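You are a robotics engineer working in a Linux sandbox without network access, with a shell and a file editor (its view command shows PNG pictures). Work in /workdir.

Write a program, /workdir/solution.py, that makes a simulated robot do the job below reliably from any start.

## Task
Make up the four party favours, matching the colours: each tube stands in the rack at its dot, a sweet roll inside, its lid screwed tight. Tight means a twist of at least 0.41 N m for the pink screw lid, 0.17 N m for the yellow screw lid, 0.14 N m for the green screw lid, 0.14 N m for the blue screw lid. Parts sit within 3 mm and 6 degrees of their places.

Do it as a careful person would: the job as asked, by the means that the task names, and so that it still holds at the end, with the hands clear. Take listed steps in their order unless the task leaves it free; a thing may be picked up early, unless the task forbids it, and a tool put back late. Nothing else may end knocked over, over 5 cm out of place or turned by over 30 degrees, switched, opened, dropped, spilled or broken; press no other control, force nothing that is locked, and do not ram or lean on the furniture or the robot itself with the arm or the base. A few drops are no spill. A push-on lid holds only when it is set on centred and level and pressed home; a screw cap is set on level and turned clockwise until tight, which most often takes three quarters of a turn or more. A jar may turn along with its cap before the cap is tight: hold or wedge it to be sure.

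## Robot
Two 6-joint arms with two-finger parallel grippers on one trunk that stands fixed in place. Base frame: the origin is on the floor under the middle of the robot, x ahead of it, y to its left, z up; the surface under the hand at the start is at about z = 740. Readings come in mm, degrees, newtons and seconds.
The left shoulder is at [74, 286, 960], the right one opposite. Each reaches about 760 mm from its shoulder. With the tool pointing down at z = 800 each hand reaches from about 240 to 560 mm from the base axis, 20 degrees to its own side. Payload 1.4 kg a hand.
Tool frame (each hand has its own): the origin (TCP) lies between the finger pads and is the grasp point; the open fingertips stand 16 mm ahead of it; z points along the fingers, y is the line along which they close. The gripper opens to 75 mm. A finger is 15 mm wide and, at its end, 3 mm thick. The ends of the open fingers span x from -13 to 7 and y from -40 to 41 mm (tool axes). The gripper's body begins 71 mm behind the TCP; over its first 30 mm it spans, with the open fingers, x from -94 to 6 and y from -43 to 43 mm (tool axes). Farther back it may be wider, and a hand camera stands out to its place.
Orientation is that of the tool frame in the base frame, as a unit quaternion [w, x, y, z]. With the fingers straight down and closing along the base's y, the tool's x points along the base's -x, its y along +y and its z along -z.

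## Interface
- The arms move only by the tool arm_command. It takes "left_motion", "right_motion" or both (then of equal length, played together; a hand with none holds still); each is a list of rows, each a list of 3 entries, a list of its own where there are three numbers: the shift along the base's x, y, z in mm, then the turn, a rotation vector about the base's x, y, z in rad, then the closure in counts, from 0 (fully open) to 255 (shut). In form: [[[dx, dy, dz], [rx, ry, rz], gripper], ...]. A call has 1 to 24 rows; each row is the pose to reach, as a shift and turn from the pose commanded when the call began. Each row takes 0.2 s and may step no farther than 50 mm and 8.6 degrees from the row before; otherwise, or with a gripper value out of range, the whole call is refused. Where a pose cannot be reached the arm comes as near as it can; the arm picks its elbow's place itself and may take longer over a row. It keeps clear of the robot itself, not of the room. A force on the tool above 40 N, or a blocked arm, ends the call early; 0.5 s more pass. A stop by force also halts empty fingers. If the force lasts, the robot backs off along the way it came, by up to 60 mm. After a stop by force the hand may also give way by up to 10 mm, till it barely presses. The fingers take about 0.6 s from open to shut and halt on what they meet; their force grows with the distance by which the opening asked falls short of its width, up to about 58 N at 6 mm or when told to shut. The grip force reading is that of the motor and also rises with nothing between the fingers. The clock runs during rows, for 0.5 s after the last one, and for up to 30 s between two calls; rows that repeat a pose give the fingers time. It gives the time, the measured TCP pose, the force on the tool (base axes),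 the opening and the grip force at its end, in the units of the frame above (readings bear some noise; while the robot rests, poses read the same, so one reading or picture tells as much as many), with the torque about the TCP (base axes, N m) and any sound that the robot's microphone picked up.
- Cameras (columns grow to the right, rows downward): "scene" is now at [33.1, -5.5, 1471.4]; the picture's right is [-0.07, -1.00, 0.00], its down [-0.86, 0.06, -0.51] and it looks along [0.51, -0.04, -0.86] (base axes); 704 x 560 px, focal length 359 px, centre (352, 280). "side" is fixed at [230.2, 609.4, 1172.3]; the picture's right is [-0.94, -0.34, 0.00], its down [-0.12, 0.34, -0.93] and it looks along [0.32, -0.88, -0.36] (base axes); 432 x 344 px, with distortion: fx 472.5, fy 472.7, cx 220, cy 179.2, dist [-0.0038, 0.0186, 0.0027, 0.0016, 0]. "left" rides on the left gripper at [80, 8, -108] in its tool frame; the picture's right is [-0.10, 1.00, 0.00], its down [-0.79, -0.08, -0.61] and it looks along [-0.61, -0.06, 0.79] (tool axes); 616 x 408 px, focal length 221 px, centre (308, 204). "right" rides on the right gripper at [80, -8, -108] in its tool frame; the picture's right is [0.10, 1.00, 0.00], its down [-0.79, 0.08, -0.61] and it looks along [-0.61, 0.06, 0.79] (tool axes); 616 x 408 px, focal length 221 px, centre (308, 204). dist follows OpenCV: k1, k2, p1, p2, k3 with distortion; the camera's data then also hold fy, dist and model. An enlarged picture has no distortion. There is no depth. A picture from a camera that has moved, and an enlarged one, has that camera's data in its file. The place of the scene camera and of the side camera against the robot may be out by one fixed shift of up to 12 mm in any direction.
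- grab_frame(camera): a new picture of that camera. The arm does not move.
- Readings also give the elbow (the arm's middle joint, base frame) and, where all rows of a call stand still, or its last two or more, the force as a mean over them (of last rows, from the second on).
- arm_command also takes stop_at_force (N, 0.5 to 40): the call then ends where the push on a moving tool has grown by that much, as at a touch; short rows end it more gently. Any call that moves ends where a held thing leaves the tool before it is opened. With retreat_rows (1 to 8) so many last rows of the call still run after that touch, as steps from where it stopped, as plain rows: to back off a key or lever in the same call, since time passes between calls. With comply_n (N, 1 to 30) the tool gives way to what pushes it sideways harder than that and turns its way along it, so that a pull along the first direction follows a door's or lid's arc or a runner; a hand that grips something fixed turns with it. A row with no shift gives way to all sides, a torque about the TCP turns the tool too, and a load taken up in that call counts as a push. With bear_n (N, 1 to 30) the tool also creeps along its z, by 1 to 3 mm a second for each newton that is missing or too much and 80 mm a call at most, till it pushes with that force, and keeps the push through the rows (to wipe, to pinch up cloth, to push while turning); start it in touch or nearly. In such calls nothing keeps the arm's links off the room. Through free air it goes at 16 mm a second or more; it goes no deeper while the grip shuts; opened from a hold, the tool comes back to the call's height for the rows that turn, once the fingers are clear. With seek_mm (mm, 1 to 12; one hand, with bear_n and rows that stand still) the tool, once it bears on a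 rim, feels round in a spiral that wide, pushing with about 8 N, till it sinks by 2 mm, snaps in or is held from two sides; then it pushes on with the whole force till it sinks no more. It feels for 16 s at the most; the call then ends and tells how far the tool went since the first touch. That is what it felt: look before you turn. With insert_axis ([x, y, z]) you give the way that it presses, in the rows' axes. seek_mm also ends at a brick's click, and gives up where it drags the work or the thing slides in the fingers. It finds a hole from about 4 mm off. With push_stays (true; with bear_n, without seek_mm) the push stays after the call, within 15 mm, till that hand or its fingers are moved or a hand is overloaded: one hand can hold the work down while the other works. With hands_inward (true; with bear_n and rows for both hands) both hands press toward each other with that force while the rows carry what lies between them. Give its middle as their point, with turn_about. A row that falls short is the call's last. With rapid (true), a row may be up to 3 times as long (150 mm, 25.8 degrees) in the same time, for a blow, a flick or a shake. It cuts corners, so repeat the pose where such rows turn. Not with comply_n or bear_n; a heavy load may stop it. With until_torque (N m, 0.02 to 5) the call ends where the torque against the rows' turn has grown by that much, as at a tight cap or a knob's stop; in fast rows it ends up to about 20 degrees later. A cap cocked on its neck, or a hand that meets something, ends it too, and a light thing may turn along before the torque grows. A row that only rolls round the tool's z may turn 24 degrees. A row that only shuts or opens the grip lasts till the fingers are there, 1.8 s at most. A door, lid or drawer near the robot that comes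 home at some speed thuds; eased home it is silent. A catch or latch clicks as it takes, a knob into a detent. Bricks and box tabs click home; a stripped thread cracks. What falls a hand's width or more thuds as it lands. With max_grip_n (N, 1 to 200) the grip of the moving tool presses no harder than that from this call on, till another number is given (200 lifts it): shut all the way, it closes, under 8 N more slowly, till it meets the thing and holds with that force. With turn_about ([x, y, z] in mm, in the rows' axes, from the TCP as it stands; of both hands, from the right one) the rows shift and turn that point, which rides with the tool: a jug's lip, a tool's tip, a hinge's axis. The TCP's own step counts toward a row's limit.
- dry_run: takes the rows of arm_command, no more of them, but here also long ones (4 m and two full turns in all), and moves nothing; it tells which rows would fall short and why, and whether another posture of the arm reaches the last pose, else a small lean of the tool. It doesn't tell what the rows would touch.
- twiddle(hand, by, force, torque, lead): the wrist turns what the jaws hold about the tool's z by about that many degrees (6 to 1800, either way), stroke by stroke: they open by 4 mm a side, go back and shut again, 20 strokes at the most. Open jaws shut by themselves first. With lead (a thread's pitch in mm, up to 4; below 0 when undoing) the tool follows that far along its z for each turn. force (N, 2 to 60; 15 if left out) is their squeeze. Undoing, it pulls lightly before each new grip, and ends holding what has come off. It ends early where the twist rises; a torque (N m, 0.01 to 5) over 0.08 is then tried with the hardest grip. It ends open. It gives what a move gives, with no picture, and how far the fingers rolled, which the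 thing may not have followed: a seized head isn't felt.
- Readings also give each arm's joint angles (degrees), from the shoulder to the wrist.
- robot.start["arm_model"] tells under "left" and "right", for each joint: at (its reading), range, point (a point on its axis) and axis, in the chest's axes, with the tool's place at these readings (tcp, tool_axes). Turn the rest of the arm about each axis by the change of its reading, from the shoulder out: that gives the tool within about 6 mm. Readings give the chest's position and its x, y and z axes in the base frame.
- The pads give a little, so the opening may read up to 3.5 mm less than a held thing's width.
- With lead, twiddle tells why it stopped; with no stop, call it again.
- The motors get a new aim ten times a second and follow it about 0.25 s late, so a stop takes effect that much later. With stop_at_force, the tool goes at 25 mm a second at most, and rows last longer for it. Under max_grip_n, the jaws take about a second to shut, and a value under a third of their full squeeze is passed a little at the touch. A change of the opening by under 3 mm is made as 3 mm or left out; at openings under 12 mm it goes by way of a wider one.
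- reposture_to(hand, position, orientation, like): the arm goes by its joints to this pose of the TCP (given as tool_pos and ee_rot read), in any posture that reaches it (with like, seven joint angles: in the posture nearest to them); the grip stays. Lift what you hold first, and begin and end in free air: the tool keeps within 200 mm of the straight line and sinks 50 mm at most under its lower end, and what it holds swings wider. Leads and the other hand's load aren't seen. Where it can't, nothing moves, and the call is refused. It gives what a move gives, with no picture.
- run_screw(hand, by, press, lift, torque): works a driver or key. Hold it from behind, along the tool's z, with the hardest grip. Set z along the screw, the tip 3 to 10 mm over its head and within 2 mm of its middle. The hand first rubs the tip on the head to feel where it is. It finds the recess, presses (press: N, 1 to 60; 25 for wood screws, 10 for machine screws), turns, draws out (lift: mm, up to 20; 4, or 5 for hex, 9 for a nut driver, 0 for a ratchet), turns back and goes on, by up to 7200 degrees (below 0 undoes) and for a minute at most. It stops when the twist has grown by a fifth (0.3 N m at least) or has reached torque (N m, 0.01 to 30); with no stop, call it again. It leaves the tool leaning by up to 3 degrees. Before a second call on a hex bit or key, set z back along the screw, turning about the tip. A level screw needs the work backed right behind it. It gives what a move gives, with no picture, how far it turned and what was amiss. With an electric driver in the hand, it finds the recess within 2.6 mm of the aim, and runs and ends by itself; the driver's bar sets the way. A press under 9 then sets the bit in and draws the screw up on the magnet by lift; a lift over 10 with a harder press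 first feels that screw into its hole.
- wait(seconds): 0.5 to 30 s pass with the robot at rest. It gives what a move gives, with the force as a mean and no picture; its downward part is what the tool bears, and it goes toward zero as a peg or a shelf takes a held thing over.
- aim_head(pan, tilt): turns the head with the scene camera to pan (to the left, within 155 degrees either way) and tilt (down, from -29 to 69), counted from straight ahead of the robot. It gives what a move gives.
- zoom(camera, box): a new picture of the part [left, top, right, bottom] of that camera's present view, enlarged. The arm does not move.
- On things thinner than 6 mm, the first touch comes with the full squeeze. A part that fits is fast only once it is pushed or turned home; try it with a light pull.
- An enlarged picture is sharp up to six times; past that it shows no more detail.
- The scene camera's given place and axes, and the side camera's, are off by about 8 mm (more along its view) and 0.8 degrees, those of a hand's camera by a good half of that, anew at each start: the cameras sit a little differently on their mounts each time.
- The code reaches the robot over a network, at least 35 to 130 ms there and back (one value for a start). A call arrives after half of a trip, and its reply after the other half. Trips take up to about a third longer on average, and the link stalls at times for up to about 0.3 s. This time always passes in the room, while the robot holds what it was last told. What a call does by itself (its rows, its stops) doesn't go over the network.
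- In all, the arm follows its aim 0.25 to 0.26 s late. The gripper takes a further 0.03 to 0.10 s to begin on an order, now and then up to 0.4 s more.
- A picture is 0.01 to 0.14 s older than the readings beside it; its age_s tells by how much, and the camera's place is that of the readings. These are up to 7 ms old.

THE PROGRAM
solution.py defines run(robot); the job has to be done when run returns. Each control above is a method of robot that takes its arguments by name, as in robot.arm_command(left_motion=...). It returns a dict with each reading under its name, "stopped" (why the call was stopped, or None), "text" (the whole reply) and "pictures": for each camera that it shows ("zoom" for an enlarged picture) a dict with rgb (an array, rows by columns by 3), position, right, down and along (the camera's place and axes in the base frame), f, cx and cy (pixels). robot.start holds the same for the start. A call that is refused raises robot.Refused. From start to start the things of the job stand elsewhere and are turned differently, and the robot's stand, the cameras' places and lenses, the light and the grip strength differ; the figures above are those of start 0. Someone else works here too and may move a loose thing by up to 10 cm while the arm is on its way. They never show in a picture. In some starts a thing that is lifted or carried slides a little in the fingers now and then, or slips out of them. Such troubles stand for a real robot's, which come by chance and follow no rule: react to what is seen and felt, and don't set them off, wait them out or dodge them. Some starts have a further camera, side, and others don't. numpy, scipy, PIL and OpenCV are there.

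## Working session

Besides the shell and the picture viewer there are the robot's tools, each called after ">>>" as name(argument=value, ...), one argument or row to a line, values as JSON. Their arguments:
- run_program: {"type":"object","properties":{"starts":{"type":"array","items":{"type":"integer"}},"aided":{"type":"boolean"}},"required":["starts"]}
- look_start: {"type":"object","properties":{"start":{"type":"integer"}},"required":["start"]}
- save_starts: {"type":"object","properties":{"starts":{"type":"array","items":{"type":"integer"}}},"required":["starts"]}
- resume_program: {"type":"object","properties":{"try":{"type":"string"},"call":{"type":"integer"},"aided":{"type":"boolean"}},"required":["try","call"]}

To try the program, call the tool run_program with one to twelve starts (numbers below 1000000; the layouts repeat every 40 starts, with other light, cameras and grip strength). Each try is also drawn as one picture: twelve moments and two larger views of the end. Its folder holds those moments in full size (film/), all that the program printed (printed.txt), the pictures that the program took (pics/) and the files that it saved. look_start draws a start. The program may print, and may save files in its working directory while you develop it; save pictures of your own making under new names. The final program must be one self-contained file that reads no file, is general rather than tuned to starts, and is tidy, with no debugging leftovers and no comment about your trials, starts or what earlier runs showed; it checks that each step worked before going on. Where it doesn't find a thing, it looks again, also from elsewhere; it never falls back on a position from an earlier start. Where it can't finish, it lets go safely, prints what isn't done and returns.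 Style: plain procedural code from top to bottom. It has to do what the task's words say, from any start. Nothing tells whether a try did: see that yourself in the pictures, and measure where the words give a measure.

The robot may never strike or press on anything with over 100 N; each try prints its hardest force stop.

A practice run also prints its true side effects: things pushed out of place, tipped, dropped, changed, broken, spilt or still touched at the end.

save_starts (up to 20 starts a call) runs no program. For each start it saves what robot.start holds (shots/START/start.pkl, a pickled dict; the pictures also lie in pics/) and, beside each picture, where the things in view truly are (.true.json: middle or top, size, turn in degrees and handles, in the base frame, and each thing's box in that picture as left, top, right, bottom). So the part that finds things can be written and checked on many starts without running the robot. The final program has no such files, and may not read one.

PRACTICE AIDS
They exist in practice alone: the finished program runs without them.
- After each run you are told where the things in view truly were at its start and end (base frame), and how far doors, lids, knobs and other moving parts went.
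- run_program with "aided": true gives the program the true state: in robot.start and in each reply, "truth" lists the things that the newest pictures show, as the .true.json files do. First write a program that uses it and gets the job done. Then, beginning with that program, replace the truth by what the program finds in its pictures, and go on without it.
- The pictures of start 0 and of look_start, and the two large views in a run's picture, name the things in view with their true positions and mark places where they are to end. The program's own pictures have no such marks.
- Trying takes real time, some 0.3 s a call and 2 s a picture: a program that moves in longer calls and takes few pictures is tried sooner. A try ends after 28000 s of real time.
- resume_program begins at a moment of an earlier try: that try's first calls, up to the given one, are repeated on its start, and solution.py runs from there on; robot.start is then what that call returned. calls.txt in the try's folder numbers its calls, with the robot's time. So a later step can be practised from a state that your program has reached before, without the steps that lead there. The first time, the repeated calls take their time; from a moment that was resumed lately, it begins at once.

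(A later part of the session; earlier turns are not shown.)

>>> run_program(
  starts=[62,63,64,65,66,68,69,70,71,72,73,74],
  aided=true,
)

```text
start 62: the program ran to its end; ended at 1222 s after 767 calls; force stops 0; side effects: none; picture: runs/026_start62/film.png
truly, at the start (base frame, mm): brown favour rack middle [520.0, -22.0, 757.0], turned -103.0 degrees; pink banded tube middle [262.0, 118.0, 785.0], turned 73.0 degrees; pink sweet roll middle [415.0, -108.0, 778.0], turned 123.0 degrees; yellow banded tube middle [415.0, 271.0, 785.0], turned -96.0 degrees; yellow sweet roll middle [237.0, -35.0, 778.0], turned -54.0 degrees; green banded tube middle [317.0, 217.0, 785.0], turned 95.0 degrees; green sweet roll middle [446.0, -193.0, 778.0], turned -174.0 degrees; blue banded tube middle [400.0, 136.0, 785.0], turned -110.0 degrees; blue sweet roll middle [381.0, -159.0, 778.0], turned -134.0 degrees; pink screw lid middle [359.0, -48.0, 749.0], turned -88.0 degrees; yellow screw lid middle [407.0, 54.0, 749.0], turned 155.0 degrees; green screw lid middle [286.0, -138.0, 749.0], turned -114.0 degrees; blue screw lid middle [265.0, 23.0, 749.0], turned -61.0 degrees; pink soap box middle [308.0, 310.0, 756.0], turned -90.0 degrees; blue yo-yo box middle [293.0, 405.0, 758.0], turned -90.0 degrees; green crayon box middle [413.0, 375.0, 753.0], turned -90.0 degrees
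truly, at the end (base frame, mm): brown favour rack middle [520.0, -22.0, 757.0], turned -103.0 degrees; pink banded tube middle [541.0, 74.0, 793.0], turned 4.0 degrees; pink sweet roll middle [541.0, 77.0, 790.0], turned 93.0 degrees; yellow banded tube middle [528.0, 11.0, 793.0], turned 167.0 degrees; yellow sweet roll middle [529.0, 9.0, 790.0], turned -91.0 degrees; green banded tube middle [512.0, -54.0, 793.0], turned 11.0 degrees; green sweet roll middle [512.0, -55.0, 790.0], turned -150.0 degrees; blue banded tube middle [499.0, -119.0, 793.0], turned 147.0 degrees; blue sweet roll middle [496.0, -120.0, 790.0], turned 151.0 degrees; pink screw lid middle [541.0, 74.0, 832.0], turned 55.0 degrees; yellow screw lid middle [528.0, 11.0, 832.0], turned -86.0 degrees; green screw lid middle [512.0, -54.0, 832.0], turned 29.0 degrees; blue screw lid middle [498.0, -119.0, 832.0], turned 42.0 degrees; blue yo-yo box middle [293.0, 405.0, 758.0], turned -90.0 degrees; pink soap box middle [308.0, 310.0, 756.0], turned -90.0 degrees; brown shipping box right bottom flap middle [301.0, 555.0, 744.0], turned to -0.0 degrees (shut 90.0, open 0.0)
truly, parts that move: brown shipping box right bottom flap turns from 90 (shut) to 0 (open) degrees: -0 at the start, -0 to -0 on the way, -0 at the end
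errors [-0.4 -0.1 -0.2 -4.9  0.6 -0.9] [-0.7  0.2  0.1  2.6 -0.3 -2.6] [8.1 9.4]
troubles: ["#648 the green filled isn't where it was"] real 1301 s
All four favours are tight and stand in the rack.

start 63: the program ran to its end; ended at 1244 s after 803 calls; force stops 0; side effects: none; picture: runs/026_start63/film.png
truly, at the start (base frame, mm): brown favour rack middle [535.0, 40.0, 757.0], turned -90.0 degrees; pink banded tube middle [419.0, 230.0, 785.0], turned -15.0 degrees; pink sweet roll middle [538.0, -151.0, 778.0], turned 101.0 degrees; yellow banded tube middle [547.0, 221.0, 785.0], turned 97.0 degrees; yellow sweet roll middle [345.0, -16.0, 778.0], turned -127.0 degrees; green banded tube middle [347.0, 228.0, 785.0], turned 63.0 degrees; green sweet roll middle [410.0, -63.0, 778.0], turned -91.0 degrees; blue banded tube middle [388.0, 155.0, 785.0], turned 139.0 degrees; blue sweet roll middle [398.0, -180.0, 778.0], turned 110.0 degrees; pink screw lid middle [443.0, -10.0, 749.0], turned -106.0 degrees; yellow screw lid middle [452.0, 110.0, 749.0], turned -89.0 degrees; green screw lid middle [313.0, -101.0, 749.0], turned 24.0 degrees; blue screw lid middle [317.0, 73.0, 749.0], turned 144.0 degrees; pink soap box middle [358.0, 360.0, 756.0], turned -90.0 degrees; yellow ribbon spool middle [450.0, -542.0, 771.0], turned 176.0 degrees; blue ribbon spool middle [450.0, -596.0, 771.0], turned 176.0 degrees
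truly, at the end (base frame, mm): brown favour rack middle [535.0, 40.0, 757.0], turned -90.0 degrees; pink banded tube middle [535.0, 139.0, 793.0], turned -145.0 degrees; pink sweet roll middle [533.0, 140.0, 790.0], turned 152.0 degrees; yellow banded tube middle [536.0, 72.0, 793.0], turned 16.0 degrees; yellow sweet roll middle [537.0, 71.0, 790.0], turned 176.0 degrees; green banded tube middle [535.0, 6.0, 793.0], turned -19.0 degrees; green sweet roll middle [534.0, 7.0, 790.0], turned -139.0 degrees; blue banded tube middle [533.0, -60.0, 793.0], turned 66.0 degrees; blue sweet roll middle [535.0, -62.0, 790.0], turned 122.0 degrees; pink screw lid middle [535.0, 139.0, 832.0], turned 73.0 degrees; yellow screw lid middle [536.0, 72.0, 832.0], turned -14.0 degrees; green screw lid middle [535.0, 6.0, 832.0], turned 98.0 degrees; blue screw lid middle [533.0, -60.0, 832.0], turned -84.0 degrees; blue yo-yo box middle [343.0, 455.0, 758.0], turned -90.0 degrees; pink soap box middle [358.0, 360.0, 756.0], turned -90.0 degrees; yellow ribbon spool middle [450.0, -542.0, 771.0], turned 176.0 degrees
truly, parts that move: brown shipping box right bottom flap turns from 90 (shut) to 0 (open) degrees: -0 at the start, -0 to -0 on the way, -0 at the end
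errors [ 0.4  0.  -0.  -0.1  1.4  0.2] [ 0.   0.  -0.  -0.3 -0.2 -2.4] [ -4.2 -10.2]
troubles: None real 1347 s
All four favours are tight and stand in the rack.

start 64: the program ran to its end; ended at 1271 s after 791 calls; force stops 0; side effects: none; picture: runs/026_start64/film.png
truly, at the start (base frame, mm): brown favour rack middle [538.0, -231.0, 757.0], turned 101.0 degrees; pink banded tube middle [325.0, -32.0, 785.0], turned -55.0 degrees; pink sweet roll middle [394.0, -366.0, 778.0], turned -161.0 degrees; yellow banded tube middle [620.0, -3.0, 785.0], turned 104.0 degrees; yellow sweet roll middle [328.0, -299.0, 778.0], turned -13.0 degrees; green banded tube middle [313.0, 30.0, 785.0], turned 116.0 degrees; green sweet roll middle [295.0, -209.0, 778.0], turned 119.0 degrees; blue banded tube middle [522.0, 3.0, 785.0], turned -82.0 degrees; blue sweet roll middle [279.0, -300.0, 778.0], turned -117.0 degrees; pink screw lid middle [407.0, -268.0, 749.0], turned -47.0 degrees; yellow screw lid middle [420.0, -104.0, 749.0], turned -78.0 degrees; green screw lid middle [280.0, -118.0, 749.0], turned -105.0 degrees; blue screw lid middle [419.0, -22.0, 749.0], turned -100.0 degrees; brown shipping box back bottom flap middle [347.0, 435.0, 751.0], turned to 0.0 degrees (shut 90.0, open 0.0); blue yo-yo box middle [343.0, 255.0, 758.0], turned -90.0 degrees; brown shipping box back wall middle [433.0, 435.0, 751.0], turned to 178.0 degrees (shut 90.0, open 0.0)
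truly, at the end (base frame, mm): brown favour rack middle [538.0, -231.0, 757.0], turned 101.0 degrees; pink banded tube middle [558.0, -329.0, 793.0], turned 70.0 degrees; pink sweet roll middle [556.0, -329.0, 790.0], turned 117.0 degrees; yellow banded tube middle [545.0, -264.0, 793.0], turned -10.0 degrees; yellow sweet roll middle [545.0, -263.0, 790.0], turned -128.0 degrees; green banded tube middle [532.0, -200.0, 793.0], turned -114.0 degrees; green sweet roll middle [533.0, -198.0, 790.0], turned -99.0 degrees; blue banded tube middle [519.0, -135.0, 793.0], turned -130.0 degrees; blue sweet roll middle [518.0, -136.0, 790.0], turned -130.0 degrees; pink screw lid middle [558.0, -329.0, 832.0], turned -33.0 degrees; yellow screw lid middle [545.0, -264.0, 832.0], turned 0.0 degrees; green screw lid middle [532.0, -200.0, 832.0], turned -120.0 degrees; blue screw lid middle [519.0, -135.0, 832.0], turned 32.0 degrees; brown shipping box back bottom flap middle [347.0, 435.0, 751.0], turned to 0.0 degrees (shut 90.0, open 0.0); brown shipping box back wall middle [433.0, 435.0, 751.0], turned to 178.0 degrees (shut 90.0, open 0.0); blue yo-yo box middle [343.0, 255.0, 758.0], turned -90.0 degrees
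truly, parts that move: brown shipping box back bottom flap turns from 90 (shut) to 0 (open) degrees: 0 at the start, 0 to 0 on the way, 0 at the end; brown shipping box back wall turns from 90 (shut) to 0 (open) degrees: 178 at the start, 178 to 178 on the way, 178 at the end; brown shipping box right bottom flap turns from 90 (shut) to 0 (open) degrees: -0 at the start, -0 to -0 on the way, -0 at the end
errors [ 0.2 -0.1  0.1  1.3  0.6 -0.7] [ 1.   0.  -0.   3.2  3.3 -1.8] [24.3 10.6]
troubles: None real 1377 s
All four favours are tight and stand in the rack.

start 65: the program ran to its end; ended at 1414 s after 908 calls; force stops 0; side effects: none; picture: runs/026_start65/film.png
truly, at the start (base frame, mm): brown favour rack middle [635.0, -32.0, 757.0], turned 88.0 degrees; pink banded tube middle [341.0, 42.0, 785.0], turned -177.0 degrees; pink sweet roll middle [440.0, -146.0, 778.0], turned 122.0 degrees; yellow banded tube middle [529.0, 133.0, 785.0], turned -68.0 degrees; yellow sweet roll middle [352.0, -170.0, 778.0], turned -109.0 degrees; green banded tube middle [411.0, 151.0, 785.0], turned 135.0 degrees; green sweet roll middle [501.0, -107.0, 778.0], turned 25.0 degrees; blue banded tube middle [535.0, 22.0, 785.0], turned 10.0 degrees; blue sweet roll middle [408.0, -198.0, 778.0], turned 161.0 degrees; pink screw lid middle [514.0, -41.0, 749.0], turned -73.0 degrees; yellow screw lid middle [478.0, 28.0, 749.0], turned -90.0 degrees; green screw lid middle [352.0, -96.0, 749.0], turned -122.0 degrees; blue screw lid middle [400.0, 61.0, 749.0], turned -108.0 degrees; pink soap box middle [408.0, 310.0, 756.0], turned -90.0 degrees; yellow ribbon spool middle [500.0, -592.0, 771.0], turned 176.0 degrees; blue yo-yo box middle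 [393.0, 405.0, 758.0], turned -90.0 degrees
truly, at the end (base frame, mm): brown favour rack middle [635.0, -32.0, 757.0], turned 88.0 degrees; pink banded tube middle [632.0, -131.0, 793.0], turned 63.0 degrees; pink sweet roll middle [630.0, -131.0, 790.0], turned 24.0 degrees; yellow banded tube middle [634.0, -66.0, 793.0], turned -179.0 degrees; yellow sweet roll middle [635.0, -68.0, 790.0], turned 173.0 degrees; green banded tube middle [637.0, 0.0, 793.0], turned 41.0 degrees; green sweet roll middle [637.0, 2.0, 790.0], turned -33.0 degrees; blue banded tube middle [639.0, 66.0, 793.0], turned -73.0 degrees; blue sweet roll middle [641.0, 66.0, 790.0], turned 113.0 degrees; pink screw lid middle [632.0, -131.0, 832.0], turned -6.0 degrees; yellow screw lid middle [634.0, -66.0, 832.0], turned -45.0 degrees; green screw lid middle [637.0, 0.0, 832.0], turned -3.0 degrees; blue screw lid middle [639.0, 66.0, 832.0], turned -11.0 degrees; blue yo-yo box middle [393.0, 405.0, 758.0], turned -90.0 degrees; pink soap box middle [408.0, 310.0, 756.0], turned -90.0 degrees; brown shipping box right bottom flap middle [401.0, 555.0, 744.0], turned to -0.0 degrees (shut 90.0, open 0.0)
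truly, parts that move: brown shipping box right bottom flap turns from 90 (shut) to 0 (open) degrees: -0 at the start, -0 to -0 on the way, -0 at the end
errors [-0.4 -0.2 -0.2 -1.1 -2.5  4. ] [-0.3  0.1 -0.1  0.7 -0.3  1.4] [-23.6 -23.1]
troubles: ["#899 the brown rack isn't where it was", "#901 the brown rack isn't where it was"] real 1526 s
All four favours are tight and stand in the rack.

start 66: the program ran to its end; ended at 1146 s after 631 calls; force stops 0; side effects: none; picture: runs/026_start66/film.png
truly, at the start (base frame, mm): brown favour rack middle [541.0, -162.0, 757.0], turned 97.0 degrees; pink banded tube middle [296.0, 14.0, 785.0], turned -24.0 degrees; pink sweet roll middle [455.0, -294.0, 778.0], turned 129.0 degrees; yellow banded tube middle [451.0, 121.0, 785.0], turned -122.0 degrees; yellow sweet roll middle [303.0, -260.0, 778.0], turned 94.0 degrees; green banded tube middle [403.0, 48.0, 785.0], turned 45.0 degrees; green sweet roll middle [401.0, -223.0, 778.0], turned 31.0 degrees; blue banded tube middle [544.0, 46.0, 785.0], turned 3.0 degrees; blue sweet roll middle [245.0, -273.0, 778.0], turned -17.0 degrees; pink screw lid middle [393.0, -145.0, 749.0], turned 106.0 degrees; yellow screw lid middle [412.0, -67.0, 749.0], turned 7.0 degrees; green screw lid middle [232.0, -168.0, 749.0], turned -13.0 degrees; blue screw lid middle [302.0, -175.0, 749.0], turned -149.0 degrees; pink soap box middle [308.0, 210.0, 756.0], turned -90.0 degrees; blue yo-yo box middle [293.0, 305.0, 758.0], turned -90.0 degrees; green crayon box middle [413.0, 275.0, 753.0], turned -90.0 degrees
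truly, at the end (base frame, mm): brown favour rack middle [541.0, -162.0, 757.0], turned 97.0 degrees; pink banded tube middle [554.0, -261.0, 793.0], turned -171.0 degrees; pink sweet roll middle [554.0, -261.0, 790.0], turned 34.0 degrees; yellow banded tube middle [451.0, 121.0, 785.0], turned -122.0 degrees; yellow sweet roll middle [303.0, -260.0, 778.0], turned 94.0 degrees; green banded tube middle [403.0, 48.0, 785.0], turned 45.0 degrees; green sweet roll middle [403.0, 47.0, 782.0], turned 67.0 degrees; blue banded tube middle [528.0, -64.0, 793.0], turned -122.0 degrees; blue sweet roll middle [528.0, -63.0, 790.0], turned -81.0 degrees; pink screw lid middle [554.0, -261.0, 832.0], turned 174.0 degrees; yellow screw lid middle [412.0, -67.0, 749.0], turned 7.0 degrees; green screw lid middle [330.0, -11.0, 749.0], turned 72.0 degrees; blue screw lid middle [528.0, -64.0, 832.0], turned -46.0 degrees; pink soap box middle [308.0, 210.0, 756.0], turned -90.0 degrees; brown shipping box back bottom flap middle [297.0, 485.0, 751.0], turned to 0.0 degrees (shut 90.0, open 0.0); brown shipping box right bottom flap middle [301.0, 455.0, 744.0], turned to -0.0 degrees (shut 90.0, open 0.0)
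truly, parts that move: brown shipping box back bottom flap turns from 90 (shut) to 0 (open) degrees: 0 at the start, 0 to 0 on the way, 0 at the end; brown shipping box right bottom flap turns from 90 (shut) to 0 (open) degrees: -0 at the start, -0 to -0 on the way, -0 at the end
errors [ 0.3  0.3  0.1  3.2 -1.2  0.5] [ 0.9  0.5  0.  -0.6  1.4  0.4] [6.4 6.8]
troubles: ['#460 the grip has the wrong width', '#475 the grip has the wrong width', "#487 the green capped isn't where it was", "#498 the green capped isn't where it was", "#509 the green capped isn't where it was", '#522 the grip has the wrong width', "#534 the green capped isn't where it was", '#547 the grip has the wrong width', "#559 the green capped isn't where it was", "#570 the green capped isn't where it was", '#583 the grip has the wrong width', "#595 the green capped isn't where it was", "#606 the green capped isn't where it was", '#619 the grip has the wrong width', "#631 the green capped isn't where it was"] real 1150 s
too many troubles

start 68: the program ran to its end; ended at 1226 s after 774 calls; force stops 0; side effects: none; picture: runs/026_start68/film.png
truly, at the start (base frame, mm): brown favour rack middle [610.0, -173.0, 757.0], turned -76.0 degrees; pink banded tube middle [375.0, -30.0, 785.0], turned -156.0 degrees; pink sweet roll middle [562.0, -364.0, 778.0], turned -55.0 degrees; yellow banded tube middle [529.0, 53.0, 785.0], turned 70.0 degrees; yellow sweet roll middle [373.0, -312.0, 778.0], turned 103.0 degrees; green banded tube middle [411.0, 34.0, 785.0], turned 66.0 degrees; green sweet roll middle [424.0, -289.0, 778.0], turned 25.0 degrees; blue banded tube middle [461.0, -30.0, 785.0], turned -81.0 degrees; blue sweet roll middle [509.0, -348.0, 778.0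], turned -38.0 degrees; pink screw lid middle [497.0, -186.0, 749.0], turned -113.0 degrees; yellow screw lid middle [458.0, -103.0, 749.0], turned -91.0 degrees; green screw lid middle [373.0, -209.0, 749.0], turned -133.0 degrees; blue screw lid middle [353.0, -135.0, 749.0], turned -177.0 degrees; brown shipping box back bottom flap middle [397.0, 435.0, 751.0], turned to 0.0 degrees (shut 90.0, open 0.0); brown shipping box right bottom flap middle [401.0, 405.0, 744.0], turned to -0.0 degrees (shut 90.0, open 0.0); blue yo-yo box middle [393.0, 255.0, 758.0], turned -90.0 degrees
truly, at the end (base frame, mm): brown favour rack middle [610.0, -173.0, 757.0], turned -76.0 degrees; pink banded tube middle [587.0, -77.0, 793.0], turned 103.0 degrees; pink sweet roll middle [587.0, -80.0, 790.0], turned -48.0 degrees; yellow banded tube middle [603.0, -141.0, 793.0], turned -13.0 degrees; yellow sweet roll middle [606.0, -142.0, 790.0], turned 127.0 degrees; green banded tube middle [619.0, -206.0, 793.0], turned 6.0 degrees; green sweet roll middle [622.0, -206.0, 790.0], turned 15.0 degrees; blue banded tube middle [634.0, -270.0, 793.0], turned -104.0 degrees; blue sweet roll middle [635.0, -271.0, 790.0], turned -25.0 degrees; pink screw lid middle [587.0, -77.0, 832.0], turned 9.0 degrees; yellow screw lid middle [603.0, -141.0, 832.0], turned 66.0 degrees; green screw lid middle [619.0, -206.0, 832.0], turned 11.0 degrees; blue screw lid middle [634.0, -270.0, 832.0], turned 15.0 degrees; brown shipping box back bottom flap middle [397.0, 435.0, 751.0], turned to 0.0 degrees (shut 90.0, open 0.0); blue yo-yo box middle [393.0, 255.0, 758.0], turned -90.0 degrees; brown shipping box front bottom flap middle [397.0, 585.0, 742.0], turned to 0.0 degrees (shut 90.0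, open 0.0)
truly, parts that move: brown shipping box back bottom flap turns from 90 (shut) to 0 (open) degrees: 0 at the start, 0 to 0 on the way, 0 at the end; brown shipping box right bottom flap turns from 90 (shut) to 0 (open) degrees: -0 at the start, -0 to -0 on the way, -0 at the end; brown shipping box front bottom flap turns from 90 (shut) to 0 (open) degrees: 0 at the start, 0 to 0 on the way, 0 at the end
errors [0.5 0.4 0.1 3.  1.7 1.7] [-0.4 -0.  -0.1 -1.8  0.3  0.3] [-12.4   8.4]
troubles: ["#270 the yellow lid isn't where it was"] real 1295 s
All four favours are tight and stand in the rack.

start 69: the program ran to its end; ended at 1159 s after 743 calls; force stops 0; side effects: none; picture: runs/026_start69/film.png
truly, at the start (base frame, mm): brown favour rack middle [506.0, -29.0, 757.0], turned -91.0 degrees; pink banded tube middle [273.0, 137.0, 785.0], turned -180.0 degrees; pink sweet roll middle [519.0, -213.0, 778.0], turned 63.0 degrees; yellow banded tube middle [471.0, 181.0, 785.0], turned -11.0 degrees; yellow sweet roll middle [434.0, -13.0, 778.0], turned -100.0 degrees; green banded tube middle [338.0, 175.0, 785.0], turned 85.0 degrees; green sweet roll middle [324.0, -98.0, 778.0], turned 1.0 degrees; blue banded tube middle [400.0, 104.0, 785.0], turned 6.0 degrees; blue sweet roll middle [396.0, -118.0, 778.0], turned -167.0 degrees; pink screw lid middle [389.0, -68.0, 749.0], turned -93.0 degrees; yellow screw lid middle [381.0, 33.0, 749.0], turned -84.0 degrees; green screw lid middle [262.0, -54.0, 749.0], turned -39.0 degrees; blue screw lid middle [266.0, 33.0, 749.0], turned 158.0 degrees; pink soap box middle [308.0, 310.0, 756.0], turned -90.0 degrees; green crayon box middle [413.0, 375.0, 753.0],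 turned -90.0 degrees; address label middle [524.0, 360.0, 815.0], turned -90.0 degrees
truly, at the end (base frame, mm): brown favour rack middle [506.0, -29.0, 757.0], turned -91.0 degrees; pink banded tube middle [508.0, 69.0, 793.0], turned 92.0 degrees; pink sweet roll middle [506.0, 68.0, 790.0], turned 126.0 degrees; yellow banded tube middle [508.0, 3.0, 793.0], turned -116.0 degrees; yellow sweet roll middle [506.0, 5.0, 790.0], turned -179.0 degrees; green banded tube middle [506.0, -62.0, 793.0], turned -10.0 degrees; green sweet roll middle [508.0, -64.0, 790.0], turned -55.0 degrees; blue banded tube middle [504.0, -129.0, 793.0], turned -72.0 degrees; blue sweet roll middle [504.0, -126.0, 790.0], turned 141.0 degrees; pink screw lid middle [508.0, 69.0, 832.0], turned -65.0 degrees; yellow screw lid middle [508.0, 3.0, 832.0], turned 27.0 degrees; green screw lid middle [506.0, -62.0, 832.0], turned 83.0 degrees; blue screw lid middle [504.0, -129.0, 832.0], turned -76.0 degrees; blue yo-yo box middle [293.0, 405.0, 758.0], turned -90.0 degrees; pink soap box middle [308.0, 310.0, 756.0], turned -90.0 degrees; brown shipping box right bottom flap middle [301.0, 555.0, 744.0], turned to -0.0 degrees (shut 90.0, open 0.0)
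truly, parts that move: brown shipping box right bottom flap turns from 90 (shut) to 0 (open) degrees: -0 at the start, -0 to -0 on the way, -0 at the end
errors [-1.  -0.   0.1  1.7 -1.   1.1] [-0.9  0.2  0.2  5.2 -1.6 -0.3] [ -6.1 -17.4]
troubles: None real 1252 s
All four favours are tight and stand in the rack.

start 70: the program ran to its end; ended at 1075 s after 677 calls; force stops 0; side effects: none; picture: runs/026_start70/film.png
truly, at the start (base frame, mm): brown favour rack middle [594.0, -44.0, 757.0], turned -99.0 degrees; pink banded tube middle [396.0, 241.0, 785.0], turned -54.0 degrees; pink sweet roll middle [432.0, -171.0, 778.0], turned 57.0 degrees; yellow banded tube middle [412.0, 151.0, 785.0], turned -121.0 degrees; yellow sweet roll middle [413.0, -122.0, 778.0], turned 48.0 degrees; green banded tube middle [340.0, 159.0, 785.0], turned 162.0 degrees; green sweet roll middle [499.0, -166.0, 778.0], turned -98.0 degrees; blue banded tube middle [530.0, 175.0, 785.0], turned -66.0 degrees; blue sweet roll middle [352.0, -197.0, 778.0], turned -5.0 degrees; pink screw lid middle [483.0, -55.0, 749.0], turned -76.0 degrees; yellow screw lid middle [482.0, 71.0, 749.0], turned -156.0 degrees; green screw lid middle [411.0, -67.0, 749.0], turned -98.0 degrees; blue screw lid middle [357.0, 79.0, 749.0], turned -51.0 degrees; pink soap box middle [408.0, 310.0, 756.0], turned -90.0 degrees; blue yo-yo box middle [393.0, 405.0, 758.0], turned -90.0 degrees; green crayon box middle [513.0, 375.0, 753.0], turned -90.0 degrees
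truly, at the end (base frame, mm): brown favour rack middle [594.0, -44.0, 757.0], turned -99.0 degrees; pink banded tube middle [394.0, 241.0, 785.0], turned -54.0 degrees; pink sweet roll middle [392.0, 240.0, 782.0], turned 117.0 degrees; yellow banded tube middle [599.0, -11.0, 793.0], turned 148.0 degrees; yellow sweet roll middle [600.0, -9.0, 790.0], turned -28.0 degrees; green banded tube middle [589.0, -77.0, 793.0], turned 63.0 degrees; green sweet roll middle [590.0, -75.0, 790.0], turned -157.0 degrees; blue banded tube middle [579.0, -142.0, 793.0], turned 174.0 degrees; blue sweet roll middle [578.0, -141.0, 790.0], turned -65.0 degrees; pink screw lid middle [394.0, 241.0, 829.0], turned -88.0 degrees; yellow screw lid middle [599.0, -11.0, 832.0], turned -103.0 degrees; green screw lid middle [589.0, -77.0, 832.0], turned -14.0 degrees; blue screw lid middle [579.0, -142.0, 832.0], turned 45.0 degrees; blue yo-yo box middle [393.0, 405.0, 758.0], turned -90.0 degrees; pink soap box middle [408.0, 310.0, 756.0], turned -90.0 degrees; brown shipping box right bottom flap middle [401.0, 555.0, 744.0], turned to -0.0 degrees (shut 90.0, open 0.0)
truly, parts that move: brown shipping box right bottom flap turns from 90 (shut) to 0 (open) degrees: -0 at the start, -0 to -0 on the way, -0 at the end
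errors [-0.3  0.3  0.1  3.3 -0.7  0.6] [ 0.3  0.3  0.2  3.6  1.8 -2.4] [5.6 8.2]
troubles: None real 1140 s
Not finished: pink

start 71: the program ran to its end; ended at 1343 s after 857 calls; force stops 0; side effects: none; picture: runs/026_start71/film.png
truly, at the start (base frame, mm): brown favour rack middle [639.0, -15.0, 757.0], turned -102.0 degrees; pink banded tube middle [503.0, 221.0, 785.0], turned 104.0 degrees; pink sweet roll middle [542.0, -131.0, 778.0], turned -115.0 degrees; yellow banded tube middle [575.0, 165.0, 785.0], turned -139.0 degrees; yellow sweet roll middle [370.0, -88.0, 778.0], turned -2.0 degrees; green banded tube middle [421.0, 238.0, 785.0], turned -16.0 degrees; green sweet roll middle [483.0, -97.0, 778.0], turned -124.0 degrees; blue banded tube middle [462.0, 146.0, 785.0], turned -80.0 degrees; blue sweet roll middle [488.0, -163.0, 778.0], turned -104.0 degrees; pink screw lid middle [531.0, -17.0, 749.0], turned -122.0 degrees; yellow screw lid middle [519.0, 79.0, 749.0], turned 7.0 degrees; green screw lid middle [457.0, -40.0, 749.0], turned -99.0 degrees; blue screw lid middle [377.0, -14.0, 749.0], turned -32.0 degrees; pink soap box middle [408.0, 360.0, 756.0], turned -90.0 degrees; yellow ribbon spool middle [500.0, -542.0, 771.0], turned 176.0 degrees; blue ribbon spool middle [500.0, -596.0, 771.0], turned 176.0 degrees
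truly, at the end (base frame, mm): brown favour rack middle [639.0, -15.0, 757.0], turned -102.0 degrees; pink banded tube middle [660.0, 81.0, 793.0], turned 9.0 degrees; pink sweet roll middle [658.0, 80.0, 790.0], turned -137.0 degrees; yellow banded tube middle [647.0, 17.0, 793.0], turned 107.0 degrees; yellow sweet roll middle [648.0, 18.0, 790.0], turned -80.0 degrees; green banded tube middle [632.0, -48.0, 793.0], turned -116.0 degrees; green sweet roll middle [631.0, -50.0, 790.0], turned -177.0 degrees; blue banded tube middle [619.0, -112.0, 793.0], turned 168.0 degrees; blue sweet roll middle [619.0, -113.0, 790.0], turned 13.0 degrees; pink screw lid middle [660.0, 81.0, 832.0], turned -29.0 degrees; yellow screw lid middle [647.0, 17.0, 832.0], turned 146.0 degrees; green screw lid middle [632.0, -48.0, 832.0], turned 18.0 degrees; blue screw lid middle [619.0, -112.0, 832.0], turned 58.0 degrees; blue yo-yo box middle [393.0, 455.0, 758.0], turned -90.0 degrees; pink soap box middle [408.0, 360.0, 756.0], turned -90.0 degrees; brown shipping box right bottom flap middle [401.0, 605.0, 744.0], turned to -0.0 degrees (shut 90.0, open 0.0)
truly, parts that move: brown shipping box right bottom flap turns from 90 (shut) to 0 (open) degrees: -0 at the start, -0 to -0 on the way, -0 at the end
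errors [-0.7 -0.2 -0.1 -1.9 -1.8  1.5] [-0.   0.1  0.  -0.   0.7 -1.2] [-12.4 -14.1]
troubles: None real 1405 s
All four favours are tight and stand in the rack.

start 72: the program ran to its end; ended at 1245 s after 790 calls; force stops 0; side effects: none; picture: runs/026_start72/film.png
truly, at the start (base frame, mm): brown favour rack middle [552.0, -85.0, 757.0], turned -93.0 degrees; pink banded tube middle [369.0, 28.0, 785.0], turned -21.0 degrees; pink sweet roll middle [507.0, -288.0, 778.0], turned 103.0 degrees; yellow banded tube middle [595.0, 141.0, 785.0], turned -169.0 degrees; yellow sweet roll middle [421.0, -208.0, 778.0], turned -97.0 degrees; green banded tube middle [358.0, 104.0, 785.0], turned -140.0 degrees; green sweet roll middle [469.0, -208.0, 778.0], turned -27.0 degrees; blue banded tube middle [467.0, 117.0, 785.0], turned -109.0 degrees; blue sweet roll middle [374.0, -221.0, 778.0], turned -82.0 degrees; pink screw lid middle [458.0, -112.0, 749.0], turned -95.0 degrees; yellow screw lid middle [447.0, 10.0, 749.0], turned 128.0 degrees; green screw lid middle [419.0, -277.0, 749.0], turned -116.0 degrees; blue screw lid middle [385.0, -73.0, 749.0], turned 147.0 degrees; brown shipping box back bottom flap middle [347.0, 485.0, 751.0], turned to 0.0 degrees (shut 90.0, open 0.0); brown shipping box right bottom flap middle [351.0, 455.0, 744.0], turned to -0.0 degrees (shut 90.0, open 0.0); blue yo-yo box middle [343.0, 305.0, 758.0], turned -90.0 degrees
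truly, at the end (base frame, mm): brown favour rack middle [552.0, -85.0, 757.0], turned -93.0 degrees; pink banded tube middle [559.0, 14.0, 793.0], turned -123.0 degrees; pink sweet roll middle [561.0, 15.0, 790.0], turned 52.0 degrees; yellow banded tube middle [555.0, -52.0, 793.0], turned 80.0 degrees; yellow sweet roll middle [557.0, -54.0, 790.0], turned -99.0 degrees; green banded tube middle [551.0, -119.0, 793.0], turned 131.0 degrees; green sweet roll middle [550.0, -116.0, 790.0], turned -68.0 degrees; blue banded tube middle [546.0, -184.0, 793.0], turned 105.0 degrees; blue sweet roll middle [548.0, -183.0, 790.0], turned -167.0 degrees; pink screw lid middle [559.0, 14.0, 832.0], turned 26.0 degrees; yellow screw lid middle [555.0, -52.0, 832.0], turned -107.0 degrees; green screw lid middle [551.0, -119.0, 832.0], turned 59.0 degrees; blue screw lid middle [546.0, -184.0, 832.0], turned -154.0 degrees; brown shipping box back bottom flap middle [347.0, 485.0, 751.0], turned to 0.0 degrees (shut 90.0, open 0.0); blue yo-yo box middle [343.0, 305.0, 758.0], turned -90.0 degrees; brown shipping box back wall middle [433.0, 485.0, 751.0], turned to 178.0 degrees (shut 90.0, open 0.0)
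truly, parts that move: brown shipping box back bottom flap turns from 90 (shut) to 0 (open) degrees: 0 at the start, 0 to 0 on the way, 0 at the end; brown shipping box right bottom flap turns from 90 (shut) to 0 (open) degrees: -0 at the start, -0 to -0 on the way, -0 at the end; brown shipping box back wall turns from 90 (shut) to 0 (open) degrees: 178 at the start, 178 to 178 on the way, 178 at the end
errors [-0.3  0.  -0.2 -2.7 -0.7 -2.1] [-0.2 -0.1 -0.2 -4.2 -0.3  2.5] [-32.4  -1. ]
troubles: None real 1340 s
All four favours are tight and stand in the rack.

start 73: the program ran to its end; ended at 1230 s after 772 calls; force stops 0; side effects: none; picture: runs/026_start73/film.png
truly, at the start (base frame, mm): brown favour rack middle [631.0, 3.0, 757.0], turned -76.0 degrees; pink banded tube middle [415.0, 124.0, 785.0], turned -89.0 degrees; pink sweet roll middle [513.0, -206.0, 778.0], turned -78.0 degrees; yellow banded tube middle [532.0, 275.0, 785.0], turned 165.0 degrees; yellow sweet roll middle [455.0, -134.0, 778.0], turned -102.0 degrees; green banded tube middle [468.0, 241.0, 785.0], turned -151.0 degrees; green sweet roll middle [584.0, -189.0, 778.0], turned 117.0 degrees; blue banded tube middle [479.0, 155.0, 785.0], turned 176.0 degrees; blue sweet roll middle [411.0, -166.0, 778.0], turned 149.0 degrees; pink screw lid middle [469.0, -34.0, 749.0], turned -75.0 degrees; yellow screw lid middle [437.0, 34.0, 749.0], turned -104.0 degrees; green screw lid middle [319.0, -117.0, 749.0], turned 92.0 degrees; blue screw lid middle [367.0, 41.0, 749.0], turned -132.0 degrees; pink soap box middle [408.0, 310.0, 756.0], turned -90.0 degrees; yellow ribbon spool middle [500.0, -592.0, 771.0], turned 176.0 degrees; blue ribbon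 spool middle [500.0, -646.0, 771.0], turned 176.0 degrees
truly, at the end (base frame, mm): brown favour rack middle [631.0, 3.0, 757.0], turned -76.0 degrees; pink banded tube middle [608.0, 98.0, 793.0], turned -172.0 degrees; pink sweet roll middle [606.0, 97.0, 790.0], turned -125.0 degrees; yellow banded tube middle [624.0, 34.0, 793.0], turned 51.0 degrees; yellow sweet roll middle [624.0, 34.0, 790.0], turned -156.0 degrees; green banded tube middle [640.0, -30.0, 793.0], turned 72.0 degrees; green sweet roll middle [639.0, -31.0, 790.0], turned 53.0 degrees; blue banded tube middle [657.0, -93.0, 793.0], turned 35.0 degrees; blue sweet roll middle [658.0, -91.0, 790.0], turned 29.0 degrees; pink screw lid middle [608.0, 98.0, 832.0], turned 43.0 degrees; yellow screw lid middle [624.0, 34.0, 832.0], turned 22.0 degrees; green screw lid middle [640.0, -30.0, 832.0], turned -176.0 degrees; blue screw lid middle [657.0, -93.0, 832.0], turned -58.0 degrees; blue yo-yo box middle [393.0, 405.0, 758.0], turned -90.0 degrees; pink soap box middle [408.0, 310.0, 756.0], turned -90.0 degrees; brown shipping box right bottom flap middle [401.0, 555.0, 744.0], turned to -0.0 degrees (shut 90.0, open 0.0)
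truly, parts that move: brown shipping box right bottom flap turns from 90 (shut) to 0 (open) degrees: -0 at the start, -0 to -0 on the way, -0 at the end
errors [-0.7  0.  -0.  -0.   0.8 -1.1] [-0.7  0.   0.2  3.2  1.1 -0.7] [16.3  5.1]
troubles: None real 1315 s
All four favours are tight and stand in the rack.

start 74: the program ran to its end; ended at 1162 s after 747 calls; force stops 0; side effects: none; picture: runs/026_start74/film.png
truly, at the start (base frame, mm): brown favour rack middle [568.0, -91.0, 757.0], turned -94.0 degrees; pink banded tube middle [366.0, 6.0, 785.0], turned -118.0 degrees; pink sweet roll middle [408.0, -230.0, 778.0], turned -96.0 degrees; yellow banded tube middle [520.0, 165.0, 785.0], turned -167.0 degrees; yellow sweet roll middle [326.0, -179.0, 778.0], turned -63.0 degrees; green banded tube middle [354.0, 91.0, 785.0], turned -17.0 degrees; green sweet roll middle [530.0, -267.0, 778.0], turned 132.0 degrees; blue banded tube middle [435.0, 29.0, 785.0], turned -79.0 degrees; blue sweet roll middle [318.0, -243.0, 778.0], turned -15.0 degrees; pink screw lid middle [471.0, -222.0, 749.0], turned -79.0 degrees; yellow screw lid middle [474.0, -151.0, 749.0], turned -114.0 degrees; green screw lid middle [276.0, -87.0, 749.0], turned -37.0 degrees; blue screw lid middle [463.0, -79.0, 749.0], turned -127.0 degrees; brown shipping box back bottom flap middle [347.0, 485.0, 751.0], turned to 0.0 degrees (shut 90.0, open 0.0); blue yo-yo box middle [343.0, 305.0, 758.0], turned -90.0 degrees; brown shipping box back wall middle [433.0, 485.0, 751.0], turned to 178.0 degrees (shut 90.0, open 0.0)
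truly, at the end (base frame, mm): brown favour rack middle [568.0, -91.0, 757.0], turned -94.0 degrees; pink banded tube middle [576.0, 7.0, 793.0], turned 156.0 degrees; pink sweet roll middle [578.0, 8.0, 790.0], turned -145.0 degrees; yellow banded tube middle [571.0, -59.0, 793.0], turned 78.0 degrees; yellow sweet roll middle [571.0, -59.0, 790.0], turned -114.0 degrees; green banded tube middle [566.0, -125.0, 793.0], turned -94.0 degrees; green sweet roll middle [566.0, -127.0, 790.0], turned 104.0 degrees; blue banded tube middle [561.0, -191.0, 793.0], turned -172.0 degrees; blue sweet roll middle [559.0, -192.0, 790.0], turned -60.0 degrees; pink screw lid middle [576.0, 7.0, 832.0], turned 34.0 degrees; yellow screw lid middle [571.0, -59.0, 832.0], turned 25.0 degrees; green screw lid middle [566.0, -125.0, 832.0], turned 90.0 degrees; blue screw lid middle [561.0, -191.0, 832.0], turned -63.0 degrees; brown shipping box back bottom flap middle [347.0, 485.0, 751.0], turned to 0.0 degrees (shut 90.0, open 0.0); blue yo-yo box middle [343.0, 305.0, 758.0], turned -90.0 degrees; brown shipping box back wall middle [433.0, 485.0, 751.0], turned to 178.0 degrees (shut 90.0, open 0.0)
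truly, parts that move: brown shipping box back bottom flap turns from 90 (shut) to 0 (open) degrees: 0 at the start, 0 to 0 on the way, 0 at the end; brown shipping box back wall turns from 90 (shut) to 0 (open) degrees: 178 at the start, 178 to 178 on the way, 178 at the end; brown shipping box right bottom flap turns from 90 (shut) to 0 (open) degrees: -0 at the start, -0 to -0 on the way, -0 at the end
errors [-0.2  0.  -0.  -1.2 -0.1 -0.9] [-0.3  0.   0.2  2.6 -0.4  1.7] [ 1.6 -4. ]
troubles: None real 1226 s
All four favours are tight and stand in the rack.
```

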